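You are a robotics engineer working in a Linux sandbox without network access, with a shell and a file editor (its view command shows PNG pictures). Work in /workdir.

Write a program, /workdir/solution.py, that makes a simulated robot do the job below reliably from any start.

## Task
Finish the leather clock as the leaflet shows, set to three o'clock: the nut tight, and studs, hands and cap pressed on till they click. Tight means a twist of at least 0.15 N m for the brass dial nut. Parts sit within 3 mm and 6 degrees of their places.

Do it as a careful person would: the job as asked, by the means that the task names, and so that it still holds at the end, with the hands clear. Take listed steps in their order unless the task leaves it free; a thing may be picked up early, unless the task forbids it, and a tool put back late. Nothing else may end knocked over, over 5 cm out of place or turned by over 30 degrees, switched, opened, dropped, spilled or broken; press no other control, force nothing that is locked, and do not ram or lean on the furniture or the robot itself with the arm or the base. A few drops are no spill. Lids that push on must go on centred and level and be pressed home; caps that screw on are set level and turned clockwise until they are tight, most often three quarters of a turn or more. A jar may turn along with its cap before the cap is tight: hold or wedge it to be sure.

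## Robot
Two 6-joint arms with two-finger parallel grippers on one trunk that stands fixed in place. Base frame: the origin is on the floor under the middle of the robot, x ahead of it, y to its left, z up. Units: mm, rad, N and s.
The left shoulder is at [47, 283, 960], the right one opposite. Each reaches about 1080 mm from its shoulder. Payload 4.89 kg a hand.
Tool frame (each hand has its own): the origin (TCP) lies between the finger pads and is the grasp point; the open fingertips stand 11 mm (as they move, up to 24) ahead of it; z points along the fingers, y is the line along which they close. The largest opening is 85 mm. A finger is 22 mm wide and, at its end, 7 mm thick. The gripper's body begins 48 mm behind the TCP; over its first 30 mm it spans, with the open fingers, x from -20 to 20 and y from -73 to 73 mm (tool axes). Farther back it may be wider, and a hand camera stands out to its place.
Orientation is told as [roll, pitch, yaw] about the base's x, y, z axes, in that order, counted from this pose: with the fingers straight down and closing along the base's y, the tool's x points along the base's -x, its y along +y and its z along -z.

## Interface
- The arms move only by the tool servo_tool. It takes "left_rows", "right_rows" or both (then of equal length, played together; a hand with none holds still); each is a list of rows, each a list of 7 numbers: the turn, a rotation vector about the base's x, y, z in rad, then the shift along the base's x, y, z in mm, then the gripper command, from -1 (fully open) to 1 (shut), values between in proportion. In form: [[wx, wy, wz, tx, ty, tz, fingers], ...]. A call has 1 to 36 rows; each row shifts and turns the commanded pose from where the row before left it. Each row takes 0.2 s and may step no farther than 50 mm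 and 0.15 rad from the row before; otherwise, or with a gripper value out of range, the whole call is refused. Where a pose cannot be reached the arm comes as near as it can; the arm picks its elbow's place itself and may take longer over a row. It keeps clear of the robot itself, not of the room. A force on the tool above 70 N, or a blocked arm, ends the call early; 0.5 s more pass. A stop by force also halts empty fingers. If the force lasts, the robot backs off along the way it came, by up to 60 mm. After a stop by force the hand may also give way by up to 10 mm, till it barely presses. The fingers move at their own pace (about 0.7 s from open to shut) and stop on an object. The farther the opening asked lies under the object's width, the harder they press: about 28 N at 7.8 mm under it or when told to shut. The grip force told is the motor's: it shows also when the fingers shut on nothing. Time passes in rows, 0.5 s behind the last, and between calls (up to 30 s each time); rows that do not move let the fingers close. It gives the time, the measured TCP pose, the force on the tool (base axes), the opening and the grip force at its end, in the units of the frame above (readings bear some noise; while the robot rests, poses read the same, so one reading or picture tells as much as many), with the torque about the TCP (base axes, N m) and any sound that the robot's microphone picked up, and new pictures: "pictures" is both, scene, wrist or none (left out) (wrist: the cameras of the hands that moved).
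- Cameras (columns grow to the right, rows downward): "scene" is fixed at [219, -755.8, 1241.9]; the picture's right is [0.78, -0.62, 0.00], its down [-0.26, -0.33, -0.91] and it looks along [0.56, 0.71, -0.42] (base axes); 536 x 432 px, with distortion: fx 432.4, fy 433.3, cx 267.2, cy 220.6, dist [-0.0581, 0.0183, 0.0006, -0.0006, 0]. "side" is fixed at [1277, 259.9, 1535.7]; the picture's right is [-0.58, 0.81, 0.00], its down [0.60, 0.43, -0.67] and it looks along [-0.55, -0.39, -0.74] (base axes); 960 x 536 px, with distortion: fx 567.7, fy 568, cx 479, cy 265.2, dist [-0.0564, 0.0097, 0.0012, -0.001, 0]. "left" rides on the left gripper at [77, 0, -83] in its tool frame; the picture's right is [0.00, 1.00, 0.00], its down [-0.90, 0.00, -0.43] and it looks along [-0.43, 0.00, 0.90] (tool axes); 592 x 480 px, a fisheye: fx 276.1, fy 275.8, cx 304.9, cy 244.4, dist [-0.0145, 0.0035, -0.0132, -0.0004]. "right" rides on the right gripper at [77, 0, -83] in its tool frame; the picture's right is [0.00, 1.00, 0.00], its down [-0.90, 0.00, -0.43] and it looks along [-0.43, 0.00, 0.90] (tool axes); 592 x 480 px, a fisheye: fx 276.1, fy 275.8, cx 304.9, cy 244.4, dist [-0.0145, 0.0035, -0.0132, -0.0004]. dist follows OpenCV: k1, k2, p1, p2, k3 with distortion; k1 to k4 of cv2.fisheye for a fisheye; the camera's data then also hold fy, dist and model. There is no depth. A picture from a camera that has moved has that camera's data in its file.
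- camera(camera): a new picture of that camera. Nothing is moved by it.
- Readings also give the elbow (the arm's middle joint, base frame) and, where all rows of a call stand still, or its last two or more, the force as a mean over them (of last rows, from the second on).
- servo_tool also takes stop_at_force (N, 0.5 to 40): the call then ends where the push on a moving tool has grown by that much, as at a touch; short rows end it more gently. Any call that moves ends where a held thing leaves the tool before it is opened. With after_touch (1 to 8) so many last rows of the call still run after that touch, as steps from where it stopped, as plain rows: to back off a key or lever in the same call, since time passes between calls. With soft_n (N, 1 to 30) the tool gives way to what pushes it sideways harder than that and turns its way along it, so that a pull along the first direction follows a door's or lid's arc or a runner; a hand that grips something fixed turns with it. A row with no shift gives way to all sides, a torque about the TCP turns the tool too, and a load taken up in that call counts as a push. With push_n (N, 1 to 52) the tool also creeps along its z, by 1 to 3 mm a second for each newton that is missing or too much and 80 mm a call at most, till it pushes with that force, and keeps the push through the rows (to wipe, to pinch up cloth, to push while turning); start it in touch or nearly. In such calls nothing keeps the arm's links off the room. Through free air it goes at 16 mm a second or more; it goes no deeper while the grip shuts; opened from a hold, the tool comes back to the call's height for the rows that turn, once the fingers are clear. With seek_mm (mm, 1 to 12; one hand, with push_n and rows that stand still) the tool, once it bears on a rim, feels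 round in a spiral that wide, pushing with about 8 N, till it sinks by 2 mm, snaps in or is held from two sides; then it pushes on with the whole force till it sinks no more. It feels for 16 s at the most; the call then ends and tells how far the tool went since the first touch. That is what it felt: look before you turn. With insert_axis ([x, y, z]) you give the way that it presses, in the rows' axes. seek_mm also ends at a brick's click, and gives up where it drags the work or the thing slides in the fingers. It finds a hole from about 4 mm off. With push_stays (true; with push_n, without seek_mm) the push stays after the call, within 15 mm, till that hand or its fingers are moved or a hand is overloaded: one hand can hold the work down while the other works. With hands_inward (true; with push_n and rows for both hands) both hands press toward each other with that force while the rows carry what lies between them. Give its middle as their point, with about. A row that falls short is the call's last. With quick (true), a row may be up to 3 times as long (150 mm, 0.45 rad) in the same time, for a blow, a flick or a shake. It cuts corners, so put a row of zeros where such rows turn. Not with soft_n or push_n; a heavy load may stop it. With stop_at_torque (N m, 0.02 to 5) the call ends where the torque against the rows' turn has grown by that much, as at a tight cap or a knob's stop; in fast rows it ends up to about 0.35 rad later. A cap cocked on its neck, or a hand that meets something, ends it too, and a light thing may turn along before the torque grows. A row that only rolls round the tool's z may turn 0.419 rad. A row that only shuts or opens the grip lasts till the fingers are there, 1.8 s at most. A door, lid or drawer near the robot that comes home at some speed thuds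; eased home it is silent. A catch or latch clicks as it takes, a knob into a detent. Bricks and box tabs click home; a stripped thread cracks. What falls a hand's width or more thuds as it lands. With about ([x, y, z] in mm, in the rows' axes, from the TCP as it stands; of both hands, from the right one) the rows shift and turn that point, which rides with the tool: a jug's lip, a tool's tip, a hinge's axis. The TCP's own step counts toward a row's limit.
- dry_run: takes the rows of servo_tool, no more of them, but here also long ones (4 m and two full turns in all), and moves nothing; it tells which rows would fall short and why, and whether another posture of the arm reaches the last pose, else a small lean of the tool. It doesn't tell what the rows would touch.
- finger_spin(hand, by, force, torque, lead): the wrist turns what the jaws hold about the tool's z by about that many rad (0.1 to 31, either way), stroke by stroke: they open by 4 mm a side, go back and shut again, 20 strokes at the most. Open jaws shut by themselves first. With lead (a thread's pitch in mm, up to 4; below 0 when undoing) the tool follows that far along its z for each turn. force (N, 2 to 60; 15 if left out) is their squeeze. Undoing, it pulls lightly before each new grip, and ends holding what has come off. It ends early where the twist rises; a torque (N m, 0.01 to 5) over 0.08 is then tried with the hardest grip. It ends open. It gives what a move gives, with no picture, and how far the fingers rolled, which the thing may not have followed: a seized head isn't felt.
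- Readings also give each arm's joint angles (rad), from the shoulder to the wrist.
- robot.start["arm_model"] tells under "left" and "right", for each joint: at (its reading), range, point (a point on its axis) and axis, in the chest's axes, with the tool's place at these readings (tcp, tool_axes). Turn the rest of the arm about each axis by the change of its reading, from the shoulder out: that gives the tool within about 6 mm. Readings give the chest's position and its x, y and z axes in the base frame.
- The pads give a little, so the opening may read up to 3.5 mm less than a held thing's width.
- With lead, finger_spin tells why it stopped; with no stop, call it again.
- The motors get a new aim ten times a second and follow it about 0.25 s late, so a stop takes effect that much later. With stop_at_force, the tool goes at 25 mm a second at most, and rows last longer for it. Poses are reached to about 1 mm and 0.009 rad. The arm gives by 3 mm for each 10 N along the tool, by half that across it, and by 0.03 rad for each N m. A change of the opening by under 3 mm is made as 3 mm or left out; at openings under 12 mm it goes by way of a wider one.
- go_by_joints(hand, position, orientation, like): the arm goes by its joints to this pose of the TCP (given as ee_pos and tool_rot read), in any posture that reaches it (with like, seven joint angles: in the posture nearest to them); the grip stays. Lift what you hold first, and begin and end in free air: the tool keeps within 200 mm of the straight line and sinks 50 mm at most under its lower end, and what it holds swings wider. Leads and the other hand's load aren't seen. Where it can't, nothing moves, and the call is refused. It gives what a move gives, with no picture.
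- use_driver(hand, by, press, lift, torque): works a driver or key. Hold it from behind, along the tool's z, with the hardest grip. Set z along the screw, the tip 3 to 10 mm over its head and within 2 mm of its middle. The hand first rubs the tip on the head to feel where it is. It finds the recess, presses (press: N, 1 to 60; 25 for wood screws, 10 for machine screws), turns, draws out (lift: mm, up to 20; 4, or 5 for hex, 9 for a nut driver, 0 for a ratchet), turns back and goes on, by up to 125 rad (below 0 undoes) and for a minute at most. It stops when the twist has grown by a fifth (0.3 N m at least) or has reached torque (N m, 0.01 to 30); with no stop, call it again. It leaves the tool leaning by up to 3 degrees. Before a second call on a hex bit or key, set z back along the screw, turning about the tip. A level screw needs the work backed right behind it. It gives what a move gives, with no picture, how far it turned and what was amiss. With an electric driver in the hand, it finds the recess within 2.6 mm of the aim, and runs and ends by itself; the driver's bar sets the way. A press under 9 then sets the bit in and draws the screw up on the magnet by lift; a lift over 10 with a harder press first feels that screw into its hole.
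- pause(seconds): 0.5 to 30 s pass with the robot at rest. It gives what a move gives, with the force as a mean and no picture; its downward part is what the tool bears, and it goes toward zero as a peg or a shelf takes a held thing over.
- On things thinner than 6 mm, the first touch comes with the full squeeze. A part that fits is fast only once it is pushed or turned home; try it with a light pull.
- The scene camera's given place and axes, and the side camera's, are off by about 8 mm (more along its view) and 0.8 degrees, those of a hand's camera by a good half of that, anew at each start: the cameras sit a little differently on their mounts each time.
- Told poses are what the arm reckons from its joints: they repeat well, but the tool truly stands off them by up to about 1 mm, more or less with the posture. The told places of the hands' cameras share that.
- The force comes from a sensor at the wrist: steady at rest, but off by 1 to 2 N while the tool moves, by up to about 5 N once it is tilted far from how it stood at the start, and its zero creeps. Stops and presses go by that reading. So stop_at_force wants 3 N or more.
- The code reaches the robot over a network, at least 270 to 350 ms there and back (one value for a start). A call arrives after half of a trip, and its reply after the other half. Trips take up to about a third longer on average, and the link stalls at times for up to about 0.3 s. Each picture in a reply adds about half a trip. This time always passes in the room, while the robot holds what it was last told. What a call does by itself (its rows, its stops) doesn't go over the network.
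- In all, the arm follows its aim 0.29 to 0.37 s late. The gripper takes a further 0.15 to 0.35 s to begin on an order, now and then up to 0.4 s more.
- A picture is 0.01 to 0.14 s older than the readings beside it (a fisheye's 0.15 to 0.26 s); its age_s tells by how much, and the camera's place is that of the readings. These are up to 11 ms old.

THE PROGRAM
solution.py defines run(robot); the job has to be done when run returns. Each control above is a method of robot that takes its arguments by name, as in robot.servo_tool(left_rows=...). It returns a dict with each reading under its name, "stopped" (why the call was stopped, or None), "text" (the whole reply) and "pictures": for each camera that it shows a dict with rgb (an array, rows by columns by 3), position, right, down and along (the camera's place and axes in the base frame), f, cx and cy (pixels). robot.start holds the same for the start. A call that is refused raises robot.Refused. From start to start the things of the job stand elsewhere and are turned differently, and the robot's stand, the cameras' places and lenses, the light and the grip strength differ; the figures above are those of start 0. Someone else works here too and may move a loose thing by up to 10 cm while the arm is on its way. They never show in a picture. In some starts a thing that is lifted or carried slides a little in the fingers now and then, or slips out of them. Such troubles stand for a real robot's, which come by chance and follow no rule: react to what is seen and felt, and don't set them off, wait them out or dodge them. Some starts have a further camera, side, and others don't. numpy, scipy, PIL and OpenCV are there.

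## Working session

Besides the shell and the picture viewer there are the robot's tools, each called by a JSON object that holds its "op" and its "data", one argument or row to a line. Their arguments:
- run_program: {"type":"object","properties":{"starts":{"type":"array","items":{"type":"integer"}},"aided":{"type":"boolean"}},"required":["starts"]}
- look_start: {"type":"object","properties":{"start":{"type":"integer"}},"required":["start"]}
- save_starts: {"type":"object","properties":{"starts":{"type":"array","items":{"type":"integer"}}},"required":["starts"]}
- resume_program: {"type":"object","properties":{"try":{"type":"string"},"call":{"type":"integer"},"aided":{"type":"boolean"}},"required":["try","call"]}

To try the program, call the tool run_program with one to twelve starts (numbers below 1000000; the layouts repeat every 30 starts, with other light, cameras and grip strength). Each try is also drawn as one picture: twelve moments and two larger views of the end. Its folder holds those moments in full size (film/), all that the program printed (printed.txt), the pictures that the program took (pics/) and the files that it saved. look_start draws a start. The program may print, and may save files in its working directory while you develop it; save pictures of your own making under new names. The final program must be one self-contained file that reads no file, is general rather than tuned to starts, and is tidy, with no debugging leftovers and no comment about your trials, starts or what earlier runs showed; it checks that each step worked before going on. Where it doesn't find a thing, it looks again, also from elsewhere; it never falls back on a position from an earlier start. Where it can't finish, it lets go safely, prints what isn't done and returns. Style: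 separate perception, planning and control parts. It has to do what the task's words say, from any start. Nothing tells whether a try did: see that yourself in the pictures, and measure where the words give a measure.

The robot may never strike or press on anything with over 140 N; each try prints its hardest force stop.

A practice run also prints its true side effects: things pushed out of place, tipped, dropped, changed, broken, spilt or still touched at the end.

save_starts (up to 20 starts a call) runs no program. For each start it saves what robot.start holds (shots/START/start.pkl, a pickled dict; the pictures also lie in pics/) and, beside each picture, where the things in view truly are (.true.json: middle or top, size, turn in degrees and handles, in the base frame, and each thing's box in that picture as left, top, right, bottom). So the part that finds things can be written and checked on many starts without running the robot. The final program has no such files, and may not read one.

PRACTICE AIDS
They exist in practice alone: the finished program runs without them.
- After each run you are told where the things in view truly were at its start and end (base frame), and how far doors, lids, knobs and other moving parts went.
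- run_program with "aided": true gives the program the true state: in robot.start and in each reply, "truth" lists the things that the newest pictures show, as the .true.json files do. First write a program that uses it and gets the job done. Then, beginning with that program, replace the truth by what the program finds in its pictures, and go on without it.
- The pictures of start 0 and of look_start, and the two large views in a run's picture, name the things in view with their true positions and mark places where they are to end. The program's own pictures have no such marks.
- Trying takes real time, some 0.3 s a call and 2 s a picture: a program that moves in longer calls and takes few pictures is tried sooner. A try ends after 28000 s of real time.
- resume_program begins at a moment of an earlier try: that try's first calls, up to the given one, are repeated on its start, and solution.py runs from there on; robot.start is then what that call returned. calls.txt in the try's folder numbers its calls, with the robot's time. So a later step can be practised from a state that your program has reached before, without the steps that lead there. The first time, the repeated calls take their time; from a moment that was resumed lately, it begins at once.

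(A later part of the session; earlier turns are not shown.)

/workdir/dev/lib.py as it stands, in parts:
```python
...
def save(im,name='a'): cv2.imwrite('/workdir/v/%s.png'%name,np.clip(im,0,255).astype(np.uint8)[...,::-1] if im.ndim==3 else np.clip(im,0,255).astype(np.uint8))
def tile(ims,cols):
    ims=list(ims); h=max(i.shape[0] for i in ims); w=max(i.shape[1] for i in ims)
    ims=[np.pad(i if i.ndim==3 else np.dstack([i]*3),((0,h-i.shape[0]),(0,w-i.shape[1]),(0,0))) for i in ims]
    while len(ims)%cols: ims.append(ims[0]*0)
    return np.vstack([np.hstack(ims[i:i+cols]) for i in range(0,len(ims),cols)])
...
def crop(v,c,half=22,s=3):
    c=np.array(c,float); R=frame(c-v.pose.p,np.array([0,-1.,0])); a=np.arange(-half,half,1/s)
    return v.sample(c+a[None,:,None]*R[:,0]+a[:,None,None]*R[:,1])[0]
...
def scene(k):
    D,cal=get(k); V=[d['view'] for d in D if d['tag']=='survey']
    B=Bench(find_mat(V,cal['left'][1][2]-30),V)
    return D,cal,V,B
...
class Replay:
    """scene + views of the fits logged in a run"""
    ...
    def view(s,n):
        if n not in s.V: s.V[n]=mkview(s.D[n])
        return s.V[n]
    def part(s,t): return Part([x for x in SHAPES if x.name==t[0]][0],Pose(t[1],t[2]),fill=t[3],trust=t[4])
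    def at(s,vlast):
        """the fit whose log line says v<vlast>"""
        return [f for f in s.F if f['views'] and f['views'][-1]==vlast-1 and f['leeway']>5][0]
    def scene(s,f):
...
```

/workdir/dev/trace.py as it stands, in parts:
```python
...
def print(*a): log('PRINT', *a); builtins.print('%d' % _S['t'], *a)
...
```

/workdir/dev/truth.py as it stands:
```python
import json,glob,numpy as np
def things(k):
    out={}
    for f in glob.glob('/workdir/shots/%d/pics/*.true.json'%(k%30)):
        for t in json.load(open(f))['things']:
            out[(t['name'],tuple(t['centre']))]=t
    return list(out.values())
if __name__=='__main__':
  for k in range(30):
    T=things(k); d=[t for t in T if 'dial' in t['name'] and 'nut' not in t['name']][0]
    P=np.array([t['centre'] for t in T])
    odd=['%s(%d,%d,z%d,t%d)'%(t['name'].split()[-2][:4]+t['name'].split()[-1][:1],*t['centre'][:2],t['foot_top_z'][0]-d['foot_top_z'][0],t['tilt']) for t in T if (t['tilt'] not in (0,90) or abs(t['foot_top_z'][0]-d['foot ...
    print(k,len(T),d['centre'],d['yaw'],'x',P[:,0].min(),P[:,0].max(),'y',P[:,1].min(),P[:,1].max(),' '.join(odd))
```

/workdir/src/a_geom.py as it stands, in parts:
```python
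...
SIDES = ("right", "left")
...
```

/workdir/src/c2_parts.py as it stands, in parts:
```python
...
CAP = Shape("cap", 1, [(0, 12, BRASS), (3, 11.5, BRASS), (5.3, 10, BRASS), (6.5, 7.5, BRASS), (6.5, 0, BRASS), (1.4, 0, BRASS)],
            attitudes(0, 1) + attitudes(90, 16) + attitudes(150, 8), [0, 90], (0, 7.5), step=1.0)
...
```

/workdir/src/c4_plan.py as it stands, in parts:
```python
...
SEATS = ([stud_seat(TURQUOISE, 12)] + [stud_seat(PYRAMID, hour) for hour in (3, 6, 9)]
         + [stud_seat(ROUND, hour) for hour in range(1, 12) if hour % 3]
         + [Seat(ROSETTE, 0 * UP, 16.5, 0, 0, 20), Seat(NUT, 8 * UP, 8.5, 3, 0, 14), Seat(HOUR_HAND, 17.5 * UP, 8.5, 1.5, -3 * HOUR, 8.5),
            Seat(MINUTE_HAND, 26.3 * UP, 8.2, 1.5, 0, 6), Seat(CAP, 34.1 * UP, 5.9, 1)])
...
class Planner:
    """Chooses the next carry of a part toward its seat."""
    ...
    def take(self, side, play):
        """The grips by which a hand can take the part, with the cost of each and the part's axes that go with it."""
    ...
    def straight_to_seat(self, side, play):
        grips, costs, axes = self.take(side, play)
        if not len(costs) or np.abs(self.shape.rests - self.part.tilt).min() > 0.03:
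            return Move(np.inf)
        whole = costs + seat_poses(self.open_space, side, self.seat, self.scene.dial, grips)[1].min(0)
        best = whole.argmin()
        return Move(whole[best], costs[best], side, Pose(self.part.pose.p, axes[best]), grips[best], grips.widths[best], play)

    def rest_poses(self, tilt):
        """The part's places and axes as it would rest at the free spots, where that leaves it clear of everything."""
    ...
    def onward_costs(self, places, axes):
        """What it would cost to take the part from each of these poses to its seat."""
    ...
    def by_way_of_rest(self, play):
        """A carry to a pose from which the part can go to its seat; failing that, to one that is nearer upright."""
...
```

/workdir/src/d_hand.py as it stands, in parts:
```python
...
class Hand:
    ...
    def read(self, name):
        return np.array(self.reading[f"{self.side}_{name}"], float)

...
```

{"op": "run_program", "data": {
  "starts": [63,66,69,70,73,74,75,76],
  "aided": true
}}

```text
start 63: the program ran to its end; ended at 4572 s after 1820 calls; force stops 0; side effects: none; picture: runs/026_start63/film.png
truly, at the start (base frame, mm): leather clock dial middle [803.0, -56.0, 778.0], turned -88.0 degrees; leather rosette middle [732.0, 114.0, 748.0], turned -116.0 degrees; turquoise stud middle [918.0, 155.0, 755.0], turned -99.0 degrees; round silver stud middle [890.0, 97.0, 752.0], turned 60.0 degrees; round silver stud middle [779.0, -195.0, 752.0], turned 1.0 degrees; black pyramid stud middle [947.0, -380.0, 754.0], turned -93.0 degrees; round silver stud middle [685.0, 227.0, 752.0], turned 3.0 degrees; round silver stud middle [622.0, -243.0, 742.0], turned 164.0 degrees; black pyramid stud middle [933.0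, 120.0, 754.0], turned -91.0 degrees; round silver stud middle [833.0, -386.0, 752.0], turned -75.0 degrees; round silver stud middle [635.0, -88.0, 752.0], turned -80.0 degrees; black pyramid stud middle [776.0, -384.0, 754.0], turned -133.0 degrees; round silver stud middle [645.0, 96.0, 752.0], turned -22.0 degrees; round silver stud middle [787.0, -270.0, 752.0], turned -62.0 degrees; brass dial nut middle [628.0, 186.0, 748.0], turned -123.0 degrees; short hour hand middle [633.0, -145.0, 752.0], turned 63.0 degrees
truly, at the end (base frame, mm): leather clock dial middle [803.0, -55.0, 778.0], turned -88.0 degrees; leather rosette middle [793.0, -56.0, 777.0], turned -121.0 degrees; turquoise stud middle [878.0, -53.0, 776.0], turned -113.0 degrees; round silver stud middle [868.0, -96.0, 775.0], turned -171.0 degrees; round silver stud middle [837.0, -129.0, 775.0], turned 173.0 degrees; black pyramid stud middle [789.0, 30.0, 776.0], turned -88.0 degrees; round silver stud middle [832.0, 20.0, 775.0], turned 113.0 degrees; round silver stud middle [716.0, -15.0, 775.0], turned 111.0 degrees; black pyramid stud middle [795.0, -142.0, 776.0], turned -89.0 degrees; round silver stud middle [865.0, -10.0, 775.0], turned -169.0 degrees; round silver stud middle [719.0, -101.0, 775.0], turned 125.0 degrees; black pyramid stud middle [706.0, -59.0, 776.0], turned -89.0 degrees; round silver stud middle [746.0, 17.0, 775.0], turned -123.0 degrees; round silver stud middle [751.0, -132.0, 775.0], turned 112.0 degrees; brass dial nut middle [792.0, -56.0, 785.0], turned -144.0 degrees; short hour hand middle [793.0, -78.0, 795.0], turned -88.0 degrees
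1979 hour hand: the fingers did not close on it as they should; trying again
2274 cap: the fingers did not close on it as they should; trying again
2660 cap: the fingers did not close on it as they should; trying again
2931 cap: the fingers did not close on it as they should; trying again
3545 cap: the fingers did not close on it as they should; trying again
3583 cap: the fingers did not close on it as they should; trying again
3613 cap: the cap is no longer where it was; trying again
3823 cap: it would not go in; trying again
4052 cap: it would not go in; trying again
4277 cap: it would not go in; trying again
4526 cap: the fingers did not close on it as they should; trying again
4567 Giving up: the cap could not be put on. Not done: cap.

start 66: the program ran to its end; ended at 3192 s after 1190 calls; force stops 0; side effects: none; picture: runs/026_start66/film.png
truly, at the start (base frame, mm): leather clock dial middle [802.0, 9.0, 778.0], turned -91.0 degrees; leather rosette middle [807.0, 361.0, 748.0], turned -178.0 degrees; turquoise stud middle [676.0, 260.0, 755.0], turned -31.0 degrees; round silver stud middle [717.0, 154.0, 752.0], turned 16.0 degrees; round silver stud middle [743.0, -242.0, 752.0], turned -52.0 degrees; black pyramid stud middle [666.0, -296.0, 754.0], turned -110.0 degrees; round silver stud middle [733.0, 351.0, 752.0], turned -16.0 degrees; round silver stud middle [931.0, -152.0, 752.0], turned 175.0 degrees; black pyramid stud middle [848.0, 342.0, 753.0], turned 25.0 degrees; round silver stud middle [642.0, -172.0, 752.0], turned 41.0 degrees; round silver stud middle [780.0, 167.0, 752.0], turned 47.0 degrees; black pyramid stud middle [770.0, -339.0, 754.0], turned 178.0 degrees; round silver stud middle [735.0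, 271.0, 752.0], turned -84.0 degrees; round silver stud middle [843.0, -119.0, 752.0], turned -14.0 degrees; brass dial nut middle [796.0, 263.0, 748.0], turned -165.0 degrees; short hour hand middle [631.0, -38.0, 750.0], turned 1.0 degrees
truly, at the end (base frame, mm): leather clock dial middle [803.0, 10.0, 778.0], turned -91.0 degrees; leather rosette middle [791.0, 10.0, 777.0], turned 130.0 degrees; turquoise stud middle [878.0, 9.0, 776.0], turned 73.0 degrees; round silver stud middle [718.0, 54.0, 775.0], turned -172.0 degrees; round silver stud middle [867.0, 52.0, 775.0], turned 70.0 degrees; black pyramid stud middle [706.0, 11.0, 776.0], turned -91.0 degrees; round silver stud middle [836.0, 84.0, 775.0], turned 168.0 degrees; round silver stud middle [748.0, -64.0, 775.0], turned 170.0 degrees; black pyramid stud middle [790.0, -76.0, 776.0], turned -90.0 degrees; round silver stud middle [717.0, -32.0, 775.0], turned 124.0 degrees; round silver stud middle [865.0, -34.0, 775.0], turned 153.0 degrees; black pyramid stud middle [793.0, 96.0, 776.0], turned 179.0 degrees; round silver stud middle [750.0, 85.0, 775.0], turned -127.0 degrees; round silver stud middle [834.0, -65.0, 775.0], turned 12.0 degrees; brass dial nut middle [792.0, 10.0, 785.0], turned 156.0 degrees; short hour hand middle [791.0, -12.0, 795.0], turned -91.0 degrees
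3185 Giving up: the minute hand could not be put on. Not done: minute hand, cap.

start 69: the program ran to its end; ended at 2585 s after 924 calls; force stops 0; side effects: stamp h tipped; stamp h was pushed out of place; picture: runs/026_start69/film.png
truly, at the start (base frame, mm): leather clock dial middle [801.0, 7.0, 778.0], turned -90.0 degrees; leather rosette middle [659.0, 235.0, 748.0], turned -63.0 degrees; turquoise stud middle [868.0, 404.0, 746.0], turned 96.0 degrees; round silver stud middle [850.0, -133.0, 754.0], turned 75.0 degrees; round silver stud middle [834.0, -348.0, 752.0], turned -160.0 degrees; black pyramid stud middle [937.0, -337.0, 754.0], turned -82.0 degrees; round silver stud middle [700.0, 356.0, 752.0], turned 26.0 degrees; round silver stud middle [903.0, -332.0, 752.0], turned 120.0 degrees; black pyramid stud middle [926.0, 272.0, 754.0], turned -19.0 degrees; round silver stud middle [788.0, -304.0, 752.0], turned 43.0 degrees; round silver stud middle [753.0, 151.0, 752.0], turned 99.0 degrees; black pyramid stud middle [645.0, -119.0, 754.0], turned 11.0 degrees; round silver stud middle [837.0, 390.0, 743.0], turned -7.0 degrees; round silver stud middle [764.0, -180.0, 752.0], turned -11.0 degrees; brass dial nut middle [949.0, 191.0, 748.0], turned 153.0 degrees; short hour hand middle [618.0, -283.0, 748.0], turned 173.0 degrees
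truly, at the end (base frame, mm): leather clock dial middle [815.0, 29.0, 778.0], turned -90.0 degrees; leather rosette middle [804.0, 29.0, 777.0], turned -31.0 degrees; turquoise stud middle [890.0, 29.0, 776.0], turned -101.0 degrees; round silver stud middle [848.0, -46.0, 775.0], turned 27.0 degrees; round silver stud middle [730.0, 72.0, 775.0], turned -81.0 degrees; black pyramid stud middle [718.0, 29.0, 776.0], turned -90.0 degrees; round silver stud middle [761.0, 103.0, 775.0], turned -162.0 degrees; round silver stud middle [879.0, 72.0, 775.0], turned -112.0 degrees; black pyramid stud middle [804.0, 115.0, 776.0], turned 0.0 degrees; round silver stud middle [730.0, -14.0, 775.0], turned -64.0 degrees; round silver stud middle [879.0, -14.0, 775.0], turned 141.0 degrees; black pyramid stud middle [805.0, -57.0, 776.0], turned 0.0 degrees; round silver stud middle [847.0, 103.0, 775.0], turned 171.0 degrees; round silver stud middle [762.0, -46.0, 775.0], turned 125.0 degrees; brass dial nut middle [804.0, 29.0, 785.0], turned 162.0 degrees; short hour hand middle [805.0, 6.0, 795.0], turned -90.0 degrees
230 turquoise stud at 12 o'clock: the turquoise stud has slipped out; trying again
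279 turquoise stud at 12 o'clock: the fingers met something; trying again
315 turquoise stud at 12 o'clock: the fingers met something; trying again
354 turquoise stud at 12 o'clock: the fingers met something; trying again
390 turquoise stud at 12 o'clock: the fingers met something; trying again
429 turquoise stud at 12 o'clock: the fingers met something; trying again
467 turquoise stud at 12 o'clock: the fingers met something; trying again
581 pyramid stud at 3 o'clock: the pyramid stud is no longer where it was; trying again
725 pyramid stud at 6 o'clock: the pyramid stud has slipped out; trying again
2578 The clock is finished and set to three o'clock.

start 70: the program ran to its end; ended at 2284 s after 788 calls; force stops 0; side effects: none; picture: runs/026_start70/film.png
truly, at the start (base frame, mm): leather clock dial middle [811.0, 31.0, 778.0], turned -86.0 degrees; leather rosette middle [882.0, 389.0, 748.0], turned 79.0 degrees; turquoise stud middle [768.0, 278.0, 755.0], turned -141.0 degrees; round silver stud middle [774.0, 381.0, 752.0], turned -52.0 degrees; round silver stud middle [692.0, -186.0, 752.0], turned 70.0 degrees; black pyramid stud middle [967.0, -317.0, 754.0], turned -73.0 degrees; round silver stud middle [760.0, 171.0, 752.0], turned -66.0 degrees; round silver stud middle [812.0, -224.0, 752.0], turned 46.0 degrees; black pyramid stud middle [822.0, 153.0, 754.0], turned 3.0 degrees; round silver stud middle [834.0, -118.0, 752.0], turned -79.0 degrees; round silver stud middle [697.0, 294.0, 752.0], turned 76.0 degrees; black pyramid stud middle [776.0, -261.0, 754.0], turned -170.0 degrees; round silver stud middle [678.0, 210.0, 752.0], turned 62.0 degrees; round silver stud middle [815.0, -162.0, 752.0], turned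 -77.0 degrees; brass dial nut middle [940.0, 216.0, 748.0], turned 178.0 degrees; short hour hand middle [780.0, -335.0, 748.0], turned -104.0 degrees
truly, at the end (base frame, mm): leather clock dial middle [811.0, 31.0, 778.0], turned -86.0 degrees; leather rosette middle [801.0, 30.0, 777.0], turned 35.0 degrees; turquoise stud middle [886.0, 37.0, 776.0], turned -85.0 degrees; round silver stud middle [872.0, 79.0, 775.0], turned 161.0 degrees; round silver stud middle [729.0, -18.0, 775.0], turned -168.0 degrees; black pyramid stud middle [794.0, 116.0, 776.0], turned -84.0 degrees; round silver stud middle [878.0, -7.0, 775.0], turned 165.0 degrees; round silver stud middle [723.0, 68.0, 775.0], turned -77.0 degrees; black pyramid stud middle [807.0, -55.0, 776.0], turned -86.0 degrees; round silver stud middle [849.0, -41.0, 775.0], turned -149.0 degrees; round silver stud middle [838.0, 108.0, 775.0], turned 101.0 degrees; black pyramid stud middle [715.0, 24.0, 776.0], turned -176.0 degrees; round silver stud middle [752.0, 102.0, 775.0], turned -119.0 degrees; round silver stud middle [763.0, -47.0, 775.0], turned 133.0 degrees; brass dial nut middle [800.0, 30.0, 785.0], turned 164.0 degrees; short hour hand middle [802.0, 8.0, 795.0], turned -86.0 degrees
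2277 The clock is finished and set to three o'clock.

start 73: the program ran to its end; ended at 2170 s after 752 calls; force stops 0; side effects: none; picture: runs/026_start73/film.png
truly, at the start (base frame, mm): leather clock dial middle [801.0, -43.0, 778.0], turned -90.0 degrees; leather rosette middle [770.0, 155.0, 748.0], turned -113.0 degrees; turquoise stud middle [747.0, 290.0, 755.0], turned -15.0 degrees; round silver stud middle [703.0, 269.0, 752.0], turned -16.0 degrees; round silver stud middle [612.0, -302.0, 743.0], turned -177.0 degrees; black pyramid stud middle [682.0, -439.0, 744.0], turned 68.0 degrees; round silver stud middle [629.0, 92.0, 752.0], turned -18.0 degrees; round silver stud middle [855.0, -364.0, 752.0], turned -24.0 degrees; black pyramid stud middle [856.0, 323.0, 754.0], turned -179.0 degrees; round silver stud middle [611.0, -238.0, 743.0], turned 91.0 degrees; round silver stud middle [805.0, 300.0, 752.0], turned 126.0 degrees; black pyramid stud middle [888.0, -404.0, 754.0], turned 168.0 degrees; round silver stud middle [899.0, 366.0, 742.0], turned -107.0 degrees; round silver stud middle [777.0, -330.0, 752.0], turned 5.0 degrees; brass dial nut middle [630.0, 146.0, 748.0], turned 137.0 degrees; short hour hand middle [689.0, -242.0, 748.0], turned 36.0 degrees
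truly, at the end (base frame, mm): leather clock dial middle [801.0, -43.0, 778.0], turned -90.0 degrees; leather rosette middle [790.0, -43.0, 777.0], turned -94.0 degrees; turquoise stud middle [876.0, -43.0, 776.0], turned -132.0 degrees; round silver stud middle [747.0, 32.0, 775.0], turned 117.0 degrees; round silver stud middle [716.0, 0.0, 775.0], turned -144.0 degrees; black pyramid stud middle [704.0, -43.0, 776.0], turned 1.0 degrees; round silver stud middle [865.0, -86.0, 775.0], turned 46.0 degrees; round silver stud middle [833.0, -117.0, 775.0], turned 107.0 degrees; black pyramid stud middle [790.0, 43.0, 776.0], turned -178.0 degrees; round silver stud middle [716.0, -86.0, 775.0], turned 126.0 degrees; round silver stud middle [833.0, 32.0, 775.0], turned -153.0 degrees; black pyramid stud middle [790.0, -129.0, 776.0], turned -180.0 degrees; round silver stud middle [865.0, 0.0, 775.0], turned -24.0 degrees; round silver stud middle [747.0, -117.0, 775.0], turned -140.0 degrees; brass dial nut middle [790.0, -43.0, 785.0], turned 162.0 degrees; short hour hand middle [790.0, -65.0, 795.0], turned -90.0 degrees
2164 The clock is finished and set to three o'clock.

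start 74: the program ran to its end; ended at 2784 s after 1036 calls; force stops 0; side effects: none; picture: runs/026_start74/film.png
truly, at the start (base frame, mm): leather clock dial middle [806.0, -132.0, 778.0], turned -93.0 degrees; leather rosette middle [623.0, -65.0, 746.0], turned 58.0 degrees; turquoise stud middle [788.0, 220.0, 755.0], turned -100.0 degrees; round silver stud middle [903.0, 215.0, 752.0], turned -112.0 degrees; round silver stud middle [717.0, -481.0, 752.0], turned -102.0 degrees; black pyramid stud middle [651.0, -470.0, 754.0], turned 70.0 degrees; round silver stud middle [967.0, 130.0, 752.0], turned -127.0 degrees; round silver stud middle [786.0, -513.0, 743.0], turned 143.0 degrees; black pyramid stud middle [667.0, 79.0, 754.0], turned -144.0 degrees; round silver stud middle [783.0, -431.0, 752.0], turned 171.0 degrees; round silver stud middle [803.0, -272.0, 752.0], turned -151.0 degrees; black pyramid stud middle [925.0, -283.0, 754.0], turned 59.0 degrees; round silver stud middle [730.0, 120.0, 752.0], turned 163.0 degrees; round silver stud middle [849.0, -514.0, 745.0], turned 179.0 degrees; brass dial nut middle [683.0, 211.0, 748.0], turned 52.0 degrees; short hour hand middle [871.0, -526.0, 744.0], turned -93.0 degrees
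truly, at the end (base frame, mm): leather clock dial middle [807.0, -132.0, 778.0], turned -93.0 degrees; leather rosette middle [795.0, -131.0, 777.0], turned -153.0 degrees; round silver stud middle [843.0, -59.0, 775.0], turned 83.0 degrees; round silver stud middle [720.0, -171.0, 775.0], turned 128.0 degrees; black pyramid stud middle [710.0, -127.0, 776.0], turned 88.0 degrees; round silver stud middle [757.0, -55.0, 775.0], turned -129.0 degrees; round silver stud middle [872.0, -92.0, 775.0], turned -142.0 degrees; black pyramid stud middle [800.0, -45.0, 776.0], turned 178.0 degrees; round silver stud middle [750.0, -204.0, 775.0], turned 126.0 degrees; round silver stud middle [836.0, -208.0, 775.0], turned 123.0 degrees; black pyramid stud middle [792.0, -217.0, 776.0], turned 89.0 degrees; round silver stud middle [868.0, -178.0, 775.0], turned 121.0 degrees; round silver stud middle [724.0, -85.0, 775.0], turned 124.0 degrees; brass dial nut middle [796.0, -131.0, 785.0], turned -135.0 degrees; short hour hand middle [795.0, -154.0, 795.0], turned -93.0 degrees; long minute hand middle [829.0, -134.0, 804.0], turned -94.0 degrees
492 round stud at 1 o'clock: the round stud has slipped out; trying again
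1064 round stud at 7 o'clock: the round stud has slipped out; trying again
1547 round stud at 10 o'clock: the round stud has slipped out; trying again
2211 nut: it would not go in; trying again
2778 The clock is finished and set to three o'clock.

start 75: the program ran to its end; ended at 2207 s after 775 calls; force stops 0; side effects: none; picture: runs/026_start75/film.png
truly, at the start (base frame, mm): leather clock dial middle [816.0, -34.0, 778.0], turned -91.0 degrees; leather rosette middle [784.0, 207.0, 748.0], turned -51.0 degrees; turquoise stud middle [609.0, 143.0, 746.0], turned -93.0 degrees; round silver stud middle [965.0, 61.0, 752.0], turned -131.0 degrees; round silver stud middle [650.0, -14.0, 752.0], turned 58.0 degrees; black pyramid stud middle [951.0, -325.0, 754.0], turned 80.0 degrees; round silver stud middle [682.0, 250.0, 752.0], turned 6.0 degrees; round silver stud middle [814.0, -370.0, 752.0], turned -143.0 degrees; black pyramid stud middle [751.0, 289.0, 754.0], turned -17.0 degrees; round silver stud middle [640.0, -121.0, 752.0], turned -17.0 degrees; round silver stud middle [625.0, 131.0, 743.0], turned -103.0 degrees; black pyramid stud middle [659.0, -166.0, 754.0], turned -19.0 degrees; round silver stud middle [800.0, 301.0, 752.0], turned 24.0 degrees; round silver stud middle [798.0, -226.0, 752.0], turned -26.0 degrees; brass dial nut middle [913.0, 302.0, 748.0], turned -48.0 degrees; short hour hand middle [867.0, -379.0, 748.0], turned -118.0 degrees
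truly, at the end (base frame, mm): leather clock dial middle [817.0, -31.0, 778.0], turned -91.0 degrees; leather rosette middle [807.0, -31.0, 777.0], turned -37.0 degrees; turquoise stud middle [892.0, -32.0, 776.0], turned 60.0 degrees; round silver stud middle [880.0, -75.0, 775.0], turned -100.0 degrees; round silver stud middle [731.0, -72.0, 775.0], turned -125.0 degrees; black pyramid stud middle [720.0, -29.0, 776.0], turned 90.0 degrees; round silver stud middle [765.0, 45.0, 775.0], turned -164.0 degrees; round silver stud middle [881.0, 11.0, 775.0], turned 165.0 degrees; black pyramid stud middle [808.0, 55.0, 776.0], turned -2.0 degrees; round silver stud middle [762.0, -104.0, 775.0], turned -170.0 degrees; round silver stud middle [733.0, 14.0, 775.0], turned -35.0 degrees; black pyramid stud middle [805.0, -117.0, 776.0], turned 0.0 degrees; round silver stud middle [851.0, 43.0, 775.0], turned 151.0 degrees; round silver stud middle [848.0, -106.0, 775.0], turned 107.0 degrees; brass dial nut middle [806.0, -31.0, 785.0], turned -71.0 degrees; short hour hand middle [806.0, -53.0, 795.0], turned -91.0 degrees
2201 The clock is finished and set to three o'clock.

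start 76: the program ran to its end; ended at 3246 s after 1265 calls; force stops 0; side effects: none; picture: runs/026_start76/film.png
truly, at the start (base frame, mm): leather clock dial middle [724.0, 13.0, 778.0], turned -88.0 degrees; leather rosette middle [654.0, 330.0, 748.0], turned -164.0 degrees; turquoise stud middle [916.0, 379.0, 755.0], turned -162.0 degrees; round silver stud middle [702.0, 216.0, 752.0], turned -57.0 degrees; round silver stud middle [729.0, -146.0, 752.0], turned 10.0 degrees; black pyramid stud middle [858.0, -288.0, 754.0], turned 4.0 degrees; round silver stud middle [751.0, 331.0, 752.0], turned 14.0 degrees; round silver stud middle [928.0, -170.0, 752.0], turned 34.0 degrees; black pyramid stud middle [803.0, 226.0, 752.0], turned 9.0 degrees; round silver stud middle [759.0, -297.0, 752.0], turned -3.0 degrees; round silver stud middle [744.0, 394.0, 752.0], turned -37.0 degrees; black pyramid stud middle [816.0, -291.0, 753.0], turned -177.0 degrees; round silver stud middle [653.0, 247.0, 752.0], turned -74.0 degrees; round silver stud middle [903.0, 16.0, 752.0], turned -20.0 degrees; brass dial nut middle [809.0, 378.0, 748.0], turned 32.0 degrees; short hour hand middle [771.0, -192.0, 748.0], turned -115.0 degrees
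truly, at the end (base frame, mm): leather clock dial middle [724.0, 13.0, 778.0], turned -88.0 degrees; leather rosette middle [654.0, 330.0, 748.0], turned -164.0 degrees; turquoise stud middle [799.0, 15.0, 776.0], turned 148.0 degrees; round silver stud middle [640.0, -32.0, 775.0], turned 56.0 degrees; round silver stud middle [758.0, -61.0, 775.0], turned 175.0 degrees; black pyramid stud middle [711.0, 99.0, 776.0], turned 2.0 degrees; round silver stud middle [754.0, 88.0, 775.0], turned -123.0 degrees; round silver stud middle [672.0, -63.0, 775.0], turned -176.0 degrees; black pyramid stud middle [715.0, -73.0, 776.0], turned -87.0 degrees; round silver stud middle [790.0, -299.0, 752.0], turned 177.0 degrees; round silver stud middle [668.0, 86.0, 775.0], turned 176.0 degrees; black pyramid stud middle [627.0, 10.0, 776.0], turned 1.0 degrees; round silver stud middle [638.0, 54.0, 775.0], turned 37.0 degrees; round silver stud middle [789.0, -28.0, 775.0], turned -148.0 degrees; brass dial nut middle [809.0, 378.0, 748.0], turned 32.0 degrees; short hour hand middle [771.0, -192.0, 748.0], turned -115.0 degrees
e fingers did not close on it as they should; trying again
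1969 round stud at 8 o'clock: the fingers did not close on it as they should; trying again
2009 round stud at 8 o'clock: the fingers did not close on it as they should; trying again
2099 round stud at 8 o'clock: the fingers did not close on it as they should; trying again
2155 round stud at 8 o'clock: the fingers did not close on it as they should; trying again
2270 round stud at 10 o'clock: the fingers did not close on it as they should; trying again
2311 round stud at 10 o'clock: the fingers did not close on it as they should; trying again
2344 round stud at 10 o'clock: the fingers did not close on it as they should; trying again
2384 round stud at 10 o'clock: the fingers did not close on it as they should; trying again
2481 round stud at 11 o'clock: the fingers did not close on it as they should; trying again
2512 round stud at 11 o'clock: the fingers did not close on it as they should; trying again
2552 round stud at 11 o'clock: the fingers did not close on it as they should; trying again
2619 round stud at 11 o'clock: the fingers did not close on it as they should; trying again
2666 round stud at 11 o'clock: the fingers did not close on it as they should; trying again
2717 round stud at 11 o'clock: the fingers did not close on it as they should; trying again
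2763 round stud at 11 o'clock: the fingers did not close on it as they should; trying again
2810 round stud at 11 o'clock: the fingers did not close on it as they should; trying again
2852 round stud at 11 o'clock: the fingers did not close on it as they should; trying again
2895 round stud at 11 o'clock: the fingers did not close on it as they should; trying again
2936 round stud at 11 o'clock: the fingers did not close on it as they should; trying again
2976 round stud at 11 o'clock: the fingers did not close on it as they should; trying again
3030 round stud at 11 o'clock: the fingers did not close on it as they should; trying again
3091 round stud at 11 o'clock: the fingers did not close on it as they should; trying again
3167 round stud at 11 o'clock: the fingers did not close on it as they should; trying again
3200 round stud at 11 o'clock: the fingers did not close on it as they should; trying again
3239 round stud at 11 o'clock: the fingers did not close on it as they should; trying again
3239 Giving up: the round stud at 11 o'clock could not be put on. Not done: round stud at 11 o'clock, rosette, nut, hour hand, minute hand, cap.
```

```bash
cd /workdir; grep -n "SEAT cap" runs/026_start63/log.txt; sed -n '/SEAT cap/,$p' runs/026_start63/log.txt | grep -E "fit|move|PRINT|held|in at" | cut -c1-150 | head -90
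```

```text
242: 2233 c752 SEAT cap real 2829 MB 419 374
 2248 c758   fit cap [ 915.8 -427.4  744.2] tilt 9 b157 fill 0.81 merit 152 moved 1.0  v194
 2248 c758   move right cost 1.43 risk 1.16 el 65 lean 30 w 14.00 22.00 rest [ 938.2 -381.7  746.3] tilt 9 
 2274 c767 PRINT cap: the fingers did not close on it as they should; trying again
 2292 c775   fit cap [ 917.4 -428.7  741.5] tilt 90 b-88 fill 0.82 merit 149 moved 3.3  v199
 2292 c775   move right cost 1.42 risk 1.17 el 80 lean 98 w 14.00 22.00 rest [ 932.8 -377.9  751.8] tilt 90 
 2306 c781   held [13.4  0.  21.6] vs plan [-0.2  0.   0.3] w 12.80
 2330 c791   fit cap [ 937.4 -382.   750.1] tilt 89 b-28 fill 0.94 merit 170 moved 1.4  v203
 2330 c791   move right cost 0.25 risk 0.22 el 85 lean 87 w 16.00 24.00 rest [ 943.3 -383.6  751.9] tilt 89 
 2345 c797   held [ 6.  -2.4 23.4] vs plan [0.7 0.  0.2] w 15.10
 2372 c807   fit cap [ 939.  -380.4  750.1] tilt 89 b155 fill 0.94 merit 169 moved 1.0  v207
 2372 c807   move right cost 0.15 risk 0.12 el 82 lean 85 w 16.00 24.00 rest [ 943.5 -383.3  751.9] tilt 89 
 2388 c814   held [ 1.3 -2.7 23.2] vs plan [0.1 0.  0.1] w 15.10
 2409 c824   fit cap [ 940.1 -380.5  750.1] tilt 90 b158 fill 0.92 merit 166 moved 2.1  v211
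 2409 c824   move right cost 0.29 risk 0.26 el 86 lean 88 w 16.00 24.00 rest [ 943.6 -383.   751.9] tilt 90 
 2426 c830   held [ 0.4  2.3 23.3] vs plan [0.2 0.  0.1] w 15.10
 2447 c840   fit cap [ 938.8 -380.1  750.1] tilt 89 b153 fill 0.93 merit 173 moved 1.0  v215
 2447 c840   move right cost 0.14 risk 0.10 el 85 lean 90 w 16.00 24.00 rest [ 943.4 -383.4  751.9] tilt 89 
 2462 c846   held [-2.6  2.8 22.2] vs plan [ 1.   0.  -0.1] w 15.10
 2484 c856   fit cap [ 938.7 -382.4  750.1] tilt 90 b154 fill 0.93 merit 173 moved 1.7  v219
 2484 c856   move right cost 0.28 risk 0.26 el 89 lean 89 w 16.00 24.00 rest [ 943.5 -383.4  751.9] tilt 90 
 2499 c862   held [-2.5  2.2 20.6] vs plan [ 0.2  0.  -0.5] w 15.10
 2520 c872   fit cap [ 938.9 -379.2  750.1] tilt 90 b150 fill 0.88 merit 159 moved 1.8  v223
 2520 c872   move right cost 0.54 risk 0.50 el 77 lean 96 w 16.00 24.00 rest [ 943.3 -383.8  751.9] tilt 90 
 2537 c879   held [-7.6  3.1 21.9] vs plan [ 0.5  0.  -0.4] w 15.10
 2559 c889   fit cap [ 939.1 -380.4  750. ] tilt 90 b149 fill 0.94 merit 174 moved 1.1  v227
 2559 c889   move right cost 0.62 risk 0.57 el 83 lean 83 w 16.00 24.00 rest [ 943.2 -383.8  751.8] tilt 90 
 2578 c896   held [-2.9 -3.7 23.2] vs plan [0.3 0.  0.5] w 12.00
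 2599 c906   fit cap [ 939.9 -380.4  750. ] tilt 89 b-175 fill 0.94 merit 174 moved 1.9  v231
 2599 c906   move right cost 0.74 risk 0.71 el 87 lean 90 w 12.00 20.00 rest [ 944.  -380.3  751.8] tilt 89 
 2617 c912   held [ 5.4  5.8 20.7] vs plan [0.1 0.  0.2] w 12.00
 2640 c922   fit cap [ 938.7 -380.9  750.1] tilt 89 b-175 fill 0.91 merit 163 moved 0.7  v235
 2640 c922   move right cost 0.81 risk 0.75 el 83 lean 86 w 16.00 24.00 rest [ 944.  -380.3  751.9] tilt 89 
 2656 c929    stopped servo_tool stopped in row 1 (right hand): the held thing left the tool; the commanded pose is now the measured one
 2660 c931 PRINT cap: the fingers did not close on it as they should; trying again
 2676 c939   fit cap [ 937.3 -378.8  750. ] tilt 89 b-135 fill 0.91 merit 165 moved 2.5  v240
 2676 c939   move right cost 0.56 risk 0.52 el 74 lean 78 w 16.00 24.00 rest [ 942.4 -376.6  751.8] tilt 89 
 2691 c945   held [ 3.4  3.  25. ] vs plan [-0.   0.  -0.2] w 14.80
 2714 c955   fit cap [ 939.4 -380.7  750.1] tilt 90 b-137 fill 0.94 merit 167 moved 1.4  v244
 2714 c955   move right cost 0.49 risk 0.46 el 88 lean 88 w 16.00 24.00 rest [ 942.5 -376.8  751.9] tilt 90 
 2729 c961   held [ 9.7  3.1 20.6] vs plan [0.2 0.  0.5] w 15.60
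 2752 c971   fit cap [ 937.4 -377.5  750.1] tilt 90 b-144 fill 0.87 merit 158 moved 3.4  v248
 2752 c971   move right cost 0.60 risk 0.57 el 88 lean 89 w 16.00 24.00 rest [ 942.9 -377.3  751.9] tilt 90 
 2771 c978   held [-6.9 -3.7 21.7] vs plan [-0.5  0.  -0.8] w 15.10
 2792 c988   fit cap [ 938.6 -381.1  750. ] tilt 90 b-143 fill 0.94 merit 172 moved 0.7  v252
 2792 c988   move right cost 0.21 risk 0.17 el 85 lean 89 w 16.00 24.00 rest [ 942.9 -377.2  751.8] tilt 90 
 2809 c995   held [-9.  -2.7 21.8] vs plan [0.4 0.  0.4] w 15.10
 2831 c1005   fit cap [ 938.9 -380.5  750. ] tilt 90 b-141 fill 0.94 merit 174 moved 0.9  v256
 2831 c1005   move right cost 0.54 risk 0.52 el 87 lean 88 w 16.00 24.00 rest [ 942.7 -377.   751.8] tilt 90 
 2845 c1011   held [-10.5  -3.4  21.4] vs plan [-0.6  0.   0.6] w 14.80
 2866 c1021   fit cap [ 938.5 -381.2  750. ] tilt 90 b-144 fill 0.95 merit 173 moved 0.6  v260
 2866 c1021   move right cost 0.52 risk 0.49 el 81 lean 94 w 16.00 24.00 rest [ 943.  -377.3  751.8] tilt 90 
 2890 c1029   held [10.9  3.5 20.6] vs plan [-0.5  0.   0.1] w 14.80
 2912 c1039   fit cap [ 938.6 -380.6  750. ] tilt 90 b-156 fill 0.88 merit 157 moved 0.6  v264
 2912 c1039   move right cost 0.82 risk 0.72 el 79 lean 82 w 16.00 24.00 rest [ 943.6 -378.4  751.8] tilt 90 
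 2928 c1045    stopped servo_tool stopped in row 1 (right hand): the held thing left the tool; the commanded pose is now the measured one
 2932 c1047 PRINT cap: the fingers did not close on it as they should; trying again
 2948 c1055   fit cap [ 933.7 -389.8  750.1] tilt 90 b-179 fill 0.92 merit 167 moved 10.5  v269
 2948 c1055   move right cost 0.73 risk 0.67 el 88 lean 88 w 16.00 24.00 rest [ 935.1 -386.   751.9] tilt 90 
 2968 c1062   held [-7.2 -3.8 24.4] vs plan [-0.2  0.   0.7] w 13.20
 2993 c1072   fit cap [ 937.4 -382.1  750.1] tilt 159 b-67 fill 1.17 merit 211 moved 1.5  v273
 2993 c1072   move right cost 14.06 risk 1.79 el 78 lean 150 w 13.00 21.00 rest [ 935.1 -386.   751.2] tilt 90 
 3011 c1079   held [-7.8  0.  17.7] vs plan [ 0.1  0.  -0.4] w 12.80
 3040 c1089   fit cap [ 938.7 -381.1  750.1] tilt 90 b60 fill 0.82 merit 151 moved 0.7  v277
 3040 c1089   move right cost 0.24 risk 0.21 el 85 lean 94 w 16.00 24.00 rest [ 935.1 -386.   751.9] tilt 90 
 3056 c1095   held [-1.8 -2.9 21.5] vs plan [0.5 0.  0.5] w 15.10
 3077 c1105   fit cap [ 938.7 -380.4  750. ] tilt 90 b61 fill 0.91 merit 165 moved 0.8  v281
 3077 c1105   move right cost 0.63 risk 0.57 el 78 lean 87 w 16.00 24.00 rest [ 944.1 -380.7  751.8] tilt 90 
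 3098 c1111   held [ 1.9  3.  24. ] vs plan [-0.2  0.   0.2] w 14.80
 3128 c1122   fit cap [ 938.5 -380.   750. ] tilt 90 b173 fill 0.83 merit 147 moved 0.9  v285
 3128 c1122   move right cost 0.32 risk 0.29 el 83 lean 86 w 16.00 24.00 rest [ 944.  -381.5  751.8] tilt 90 
 3150 c1129   held [-1.2 -3.  21.8] vs plan [0.3 0.  0.3] w 15.10
 3170 c1139   fit cap [ 939.1 -380.5  750.1] tilt 90 b178 fill 0.95 merit 173 moved 1.1  v289
 3170 c1139   move right cost 0.72 risk 0.64 el 81 lean 84 w 16.00 24.00 rest [ 944.1 -380.9  751.9] tilt 90 
 3185 c1145   held [ 0.4 -3.4 23.9] vs plan [-0.5  0.   0.5] w 15.10
 3206 c1155   fit cap [ 938.3 -380.8  750. ] tilt 90 b177 fill 0.92 merit 165 moved 0.3  v293
 3206 c1155   move right cost 0.18 risk 0.14 el 85 lean 90 w 16.00 24.00 rest [ 944.1 -381.   751.8] tilt 90 
 3222 c1161   held [-8.8  2.9 21.1] vs plan [ 0.   0.  -0.3] w 15.60
 3243 c1171   fit cap [ 938.7 -382.7  750.1] tilt 90 b-177 fill 0.91 merit 168 moved 2.0  v297
 3243 c1171   move right cost 0.59 risk 0.57 el 87 lean 87 w 16.00 24.00 rest [ 941.3 -385.8  751.9] tilt 90 
 3260 c1177   held [ 0.8  2.4 20.1] vs plan [-0.3  0.  -0.5] w 15.60
 3284 c1187   fit cap [ 938.4 -381.7  750.1] tilt 90 b122 fill 0.92 merit 170 moved 1.0  v301
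 3284 c1187   move right cost 0.26 risk 0.22 el 85 lean 87 w 16.00 24.00 rest [ 941.3 -385.8  751.9] tilt 90 
 3302 c1193   held [ 1.5 -3.1 21. ] vs plan [-0.1  0.  -0.8] w 15.60
 3324 c1203   fit cap [ 937.2 -381.9  750.1] tilt 90 b122 fill 0.90 merit 163 moved 1.4  v305
 3324 c1203   move right cost 0.56 risk 0.53 el 84 lean 93 w 16.00 24.00 rest [ 941.2 -385.9  751.9] tilt 90 
 3347 c1211   held [-3.7  2.8 21.2] vs plan [-0.3  0.   0.1] w 15.10
 3370 c1221   fit cap [ 938.5 -380.8  750.1] tilt 90 b123 fill 0.90 merit 167 moved 0.5  v309
 3370 c1221   move right cost 0.32 risk 0.29 el 81 lean 81 w 14.00 22.00 rest [ 941.4 -385.8  751.9] tilt 90 
 3389 c1227   held [-0.5  0.2 22.8] vs plan [0.2 0.  0.5] w 12.80
 3412 c1237   fit cap [ 938.3 -379.8  750.1] tilt 90 b125 fill 0.92 merit 169 moved 1.0  v313
```

```bash
cd /workdir && sed -n '/SEAT cap/,$p' runs/026_start63/log.txt | grep -E "fit|move|PRINT|held|in at" | cut -c1-150 | sed -n '96,140p'; cat > /tmp/p1.py <<'EOF'
exec(open('/workdir/dev/lib.py').read())
R=Replay('026_start63')
for vl in (203,207,227):
    f=R.at(vl); sc,part,views=R.scene(f); part.pose=R.part(f['fit']).pose
    P=Planner(sc,part,SEATS[-1],0.5,'right')
    for side in SIDES:
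        g,c,_=P.take(side,4.0); print(vl,side,len(c),c.min() if len(c) else None, P.straight_to_seat(side,4.0).cost)
    m=P.by_way_of_rest(4.0); print('rest',m.cost,m.risk)
    for tilt in CAP.rests:
        pl,ax=P.rest_poses(tilt); oc=P.onward_costs(pl,ax); print(tilt,len(pl),oc.min())
    print(P.spots)
EOF
python /tmp/p1.py
```

```text
 3486 c1270   fit cap [ 939.4 -380.4  750. ] tilt 90 b123 fill 0.92 merit 168 moved 1.4  v321
 3486 c1270   move right cost 0.90 risk 0.87 el 83 lean 84 w 14.00 22.00 rest [ 941.4 -385.8  751.8] tilt 90 
 3505 c1277   held [-2.7 -0.1 22. ] vs plan [-0.3  0.   0.2] w 12.80
 3526 c1287   fit cap [ 938.5 -380.   750.1] tilt 90 b123 fill 0.80 merit 146 moved 0.9  v325
 3526 c1287   move right cost 0.62 risk 0.56 el 83 lean 86 w 16.00 24.00 rest [ 944.  -380.4  751.9] tilt 90 
 3542 c1294    stopped servo_tool stopped in row 1 (right hand): the held thing left the tool; the commanded pose is now the measured one
 3546 c1296 PRINT cap: the fingers did not close on it as they should; trying again
 3564 c1304   fit cap [ 933.4 -382.7  750. ] tilt 90 b113 fill 0.84 merit 155 moved 5.7  v330
 3564 c1304   move right cost 0.67 risk 0.56 el 81 lean 83 w 16.00 24.00 rest [ 944.  -381.5  751.8] tilt 90 
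 3579 c1310    stopped servo_tool stopped in row 1 (right hand): the held thing left the tool; the commanded pose is now the measured one
 3583 c1312 PRINT cap: the fingers did not close on it as they should; trying again
 3602 c1320   fit cap [ 943.8 -383.7  750.1] tilt 90 b82 fill 0.81 merit 150 moved 10.4  v335
 3602 c1320   move right cost 0.25 risk 0.22 el 85 lean 88 w 16.00 24.00 rest [ 943.6 -378.5  751.9] tilt 90 
 3614 c1323 PRINT cap: the cap is no longer where it was; trying again
 3631 c1331   fit cap [ 934.  -373.1  749.8] tilt 102 b-120 fill -0.93 merit 0 moved 14.4  v340
 3656 c1345   fit cap [ 954.4 -330.   749.5] tilt 0 b-4 fill 0.79 merit 148 moved 2.0  v347
 3656 c1345   move right cost 2.34 risk 1.69 el 84 lean 4 w 13.00 21.00 seat 
 3672 c1352   held [ 0.   0.  27.6] vs plan [-0.3  0.   0.4] w 14.80
 3824 c1446 PRINT cap: it would not go in; trying again
 3888 c1473   fit cap [ 914.4 -126.6  749.5] tilt 0 b26 fill 0.73 merit 137 moved 0.2  v358
 3888 c1473   move right cost 2.54 risk 1.95 el 89 lean 0 w 13.00 21.00 seat 
 3902 c1479   held [ 0.2  0.  25.8] vs plan [ 0.2  0.  -0.4] w 11.50
 4053 c1576 PRINT cap: it would not go in; trying again
 4118 c1603   fit cap [ 738.6 -236.   749.5] tilt 0 b137 fill 0.82 merit 154 moved 1.5  v369
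 4118 c1603   move right cost 1.36 risk 0.77 el 89 lean 0 w 13.00 21.00 seat 
 4135 c1610   held [-0.2  0.  26.2] vs plan [-0.2  0.  -0.1] w 12.00
 4278 c1701 PRINT cap: it would not go in; trying again
 4339 c1727   fit cap [ 740.  -236.8  750.1] tilt 90 b-55 fill 0.89 merit 158 moved 2.2  v380
 4339 c1727   move right cost 0.28 risk 0.25 el 88 lean 89 w 16.00 24.00 rest [ 744.1 -237.   751.9] tilt 90 
 4354 c1733   held [ 2.3  3.2 21.9] vs plan [-0.7  0.   0.2] w 15.10
 4380 c1743   fit cap [ 739.3 -236.2  750.1] tilt 90 b176 fill 0.91 merit 166 moved 1.7  v384
 4380 c1743   move right cost 0.39 risk 0.36 el 72 lean 104 w 16.00 24.00 rest [ 741.4 -232.5  751.9] tilt 90 
 4398 c1749   held [-7.4 -2.4 22.5] vs plan [-0.6  0.   0.6] w 14.80
 4420 c1759   fit cap [ 739.2 -237.7  750.1] tilt 90 b-118 fill 0.87 merit 161 moved 1.1  v388
 4420 c1759   move right cost 0.60 risk 0.57 el 82 lean 97 w 16.00 24.00 rest [ 744.1 -237.3  751.9] tilt 90 
 4436 c1765   held [-8.  -2.4 20.8] vs plan [-0.8  0.   0.2] w 15.60
 4459 c1775   fit cap [ 739.5 -237.7  750.1] tilt 90 b175 fill 0.95 merit 174 moved 1.4  v392
 4459 c1775   move right cost 0.40 risk 0.37 el 85 lean 89 w 16.00 24.00 rest [ 744.1 -238.   751.9] tilt 90 
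 4478 c1782   held [-7.3 -3.2 22.5] vs plan [-0.5  0.   0.5] w 15.10
 4500 c1792   fit cap [ 738.5 -237.8  750. ] tilt 90 b174 fill 0.97 merit 177 moved 0.5  v396
 4500 c1792   move right cost 0.67 risk 0.64 el 85 lean 93 w 16.00 24.00 rest [ 740.6 -242.9  751.8] tilt 90 
 4526 c1801 PRINT cap: the fingers did not close on it as they should; trying again
 4543 c1809   fit cap [ 736.4 -240.4  750.1] tilt 90 b145 fill 0.86 merit 157 moved 3.4  v401
 4543 c1809   move right cost 0.22 risk 0.21 el 86 lean 87 w 16.00 24.00 rest [ 737.7 -243.4  751.9] tilt 90 
 4558 c1815   held [ 5.2 -2.7 20. ] vs plan [ 0.   0.  -0.5] w 15.60
203 right 88 0.3323870945326522 inf
203 left 0 None inf
rest inf 0.7944084354726084
0.0 108 1.1620825331607683
1.5707963267948966 108 inf
[[ 668.21 -389.91  743.32]
 [ 665.67 -314.95  743.32]
 [ 663.14 -240.    743.32]
 [ 652.48   74.82  743.32]
 [ 649.94  149.78  743.32]
 [ 647.4   224.74  743.32]
 [ 743.17 -387.37  743.32]
 [ 938.06 -380.78  743.32]
 [ 950.51 -305.31  743.32]]
207 right 100 0.06671073203122412 inf
207 left 0 None inf
rest inf 0.06671073203122412
0.0 108 1.1620825331607683
1.5707963267948966 108 inf
[[ 668.21 -389.91  743.32]
 [ 665.67 -314.95  743.32]
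 [ 663.14 -240.    743.32]
 [ 652.48   74.82  743.32]
 [ 649.94  149.78  743.32]
 [ 647.4   224.74  743.32]
 [ 743.17 -387.37  743.32]
 [ 938.06 -380.78  743.32]
 [ 950.51 -305.31  743.32]]
227 right 100 0.2331029829931348 inf
227 left 0 None inf
rest inf 0.2331029829931348
0.0 108 1.1620825331607683
1.5707963267948966 108 inf
[[ 668.21 -389.91  743.32]
 [ 665.67 -314.95  743.32]
 [ 663.14 -240.    743.32]
 [ 652.48   74.82  743.32]
 [ 649.94  149.78  743.32]
 [ 647.4   224.74  743.32]
 [ 743.17 -387.37  743.32]
 [ 938.06 -380.78  743.32]
 [ 950.51 -305.31  743.32]]
```

```bash
cd /workdir && sed -n '/ 3656 c1345   move/,/ 4339 c1727/p' runs/026_start63/log.txt | grep -v follow | cut -c1-130 | awk '!/miss/ || (n++%5==0)'; sed -n '/SEAT minute/,/SEAT cap/p' runs/026_start63/log.txt | cut -c1-150; cat > /tmp/p2.py <<'EOF'
exec(open('/workdir/dev/lib.py').read())
R=Replay('026_start63'); ims=[]
for vl in (194,203,347,358,369):
    f=R.at(vl); p=R.part(f['fit'])
    ims+=[crop(R.view(n),p.middle,16,5) for n in f['views']+[vl]]
save(tile(ims,4))
EOF
python /tmp/p2.py
```

```text
 3656 c1345   move right cost 2.34 risk 1.69 el 84 lean 4 w 13.00 21.00 seat 
 3663 c1348   last look [0.8 0.6 0. ] offset [1.2 0.7 0.2] v348
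 3672 c1352   held [ 0.   0.  27.6] vs plan [-0.3  0.   0.4] w 14.80
 3697 c1359     miss [-0.4 -0.2  4.4]
 3732 c1383     miss [-0.6 -1.5  4.6]
 3765 c1406     miss [0.9 0.8 4. ]
 3798 c1429     miss [0.6 2.1 3.9]
 3824 c1446 PRINT cap: it would not go in; trying again
 3841 c1452   find_dial [793.4 -55.5 773.3] 1.73 v350
 3856 c1459   pushed 6 height None
 3856 c1459   sits_in False
 3871 c1467   found 0 v355
 3888 c1473   fit cap [ 914.4 -126.6  749.5] tilt 0 b26 fill 0.73 merit 137 moved 0.2  v358
 3888 c1473   move right cost 2.54 risk 1.95 el 89 lean 0 w 13.00 21.00 seat 
 3894 c1476   last look [ 0.7 -0.1  0. ] offset [ 1.6  0.2 -0.2] v359
 3902 c1479   held [ 0.2  0.  25.8] vs plan [ 0.2  0.  -0.4] w 11.50
 3920 c1485     miss [-0.1  0.1  4.4]
 3952 c1507     miss [ 1.  -0.5  4.4]
 3987 c1531     miss [1.8 0.2 3.9]
 4020 c1554     miss [0.7 2.2 3.8]
 4053 c1576 PRINT cap: it would not go in; trying again
 4072 c1582   find_dial [793.6 -55.6 773.3] 1.73 v361
 4089 c1589   pushed 6 height None
 4089 c1589   sits_in False
 4104 c1597   found 1 v366
 4104 c1597       cap [ 855.5 -114.5  779.5] tilt 0 b-4 fill 0.38 merit 32 
 4118 c1603   fit cap [ 738.6 -236.   749.5] tilt 0 b137 fill 0.82 merit 154 moved 1.5  v369
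 4118 c1603   move right cost 1.36 risk 0.77 el 89 lean 0 w 13.00 21.00 seat 
 4126 c1606   last look [-0.1 -0.9  0. ] offset [ 1.5  0.4 -0.4] v370
 4135 c1610   held [-0.2  0.  26.2] vs plan [-0.2  0.  -0.1] w 12.00
 4154 c1616     miss [0.7 0.6 5.1]
 4184 c1637     miss [0.2 1.1 5.2]
 4215 c1658     miss [1.7 0.8 4.9]
 4249 c1681     miss [ 1.8 -2.1  3.7]
 4278 c1701 PRINT cap: it would not go in; trying again
 4297 c1707   find_dial [793.6 -55.4 773.3] 1.53 v372
 4311 c1713   pushed 6 height None
 4311 c1713   sits_in False
 4326 c1721   found 1 v377
 4326 c1721       cap [ 854.4 -114.2  779.5] tilt 0 b19 fill 0.36 merit 29 
 4339 c1727   fit cap [ 740.  -236.8  750.1] tilt 90 b-55 fill 0.89 merit 158 moved 2.2  v380
 2109 c702 SEAT minute hand real 2685 MB 419 374
 2127 c709   fit minute hand [ 675.2 -336.2  747.5] tilt 2 b158 fill 1.06 merit 603 moved 0.7  v182
 2127 c709   move right cost 3.16 risk 1.08 el 87 lean 0 w 15.00 23.00 rest [ 740.6 -312.4  743.9] tilt 0 
 2135 c712   last look [-0.1 -0.1  0. ] offset [ 1.   0.5 -0.5] v183
 2144 c716   held [ 5.7  0.  26.5] vs plan [-0.3  0.  -0. ] w 14.40
 2151 c718     follow 4 err [-0.2 -0.3  0.6] tool [-0.4  0.  -0.6] dF [0.2 0.2 0.5] STOP
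 2166 c726   fit minute hand [ 740.9 -312.3  747.5] tilt 0 b59 fill 1.15 merit 651 moved 0.4  v186
 2166 c726   move right cost 0.61 risk 0.61 el 90 lean 0 w 15.00 23.00 seat 
 2175 c729   last look [0.2 0.  0. ] offset [ 1.3  0.5 -0.5] v187
 2182 c732   held [-0.2  0.  26.1] vs plan [-0.2  0.  -0.3] w 14.40
 2198 c734     follow 12 err [ 1.5  1.2 -0.6] tool [-1.6  1.1  0.6] dF [ 0.1 -0.5 -0.3] 
 2207 c739   in at [ 0.3 -0.2  0.9] tool [-0.3 -0.2  0. ] gap 1.50 pecks 0 w 14.40 v188
 2217 c745   turn error -1.50 v190
 2231 c751    heard snap
 2231 c751     follow 22 err [ 0.6  0.4 20.5] tool [ -0.5   0.4 -20.5] dF [-0.8 -0.6  3.1] STOP
 2233 c752   pushed 22 height -0.79
 2233 c752 SEAT cap real 2829 MB 419 374
```

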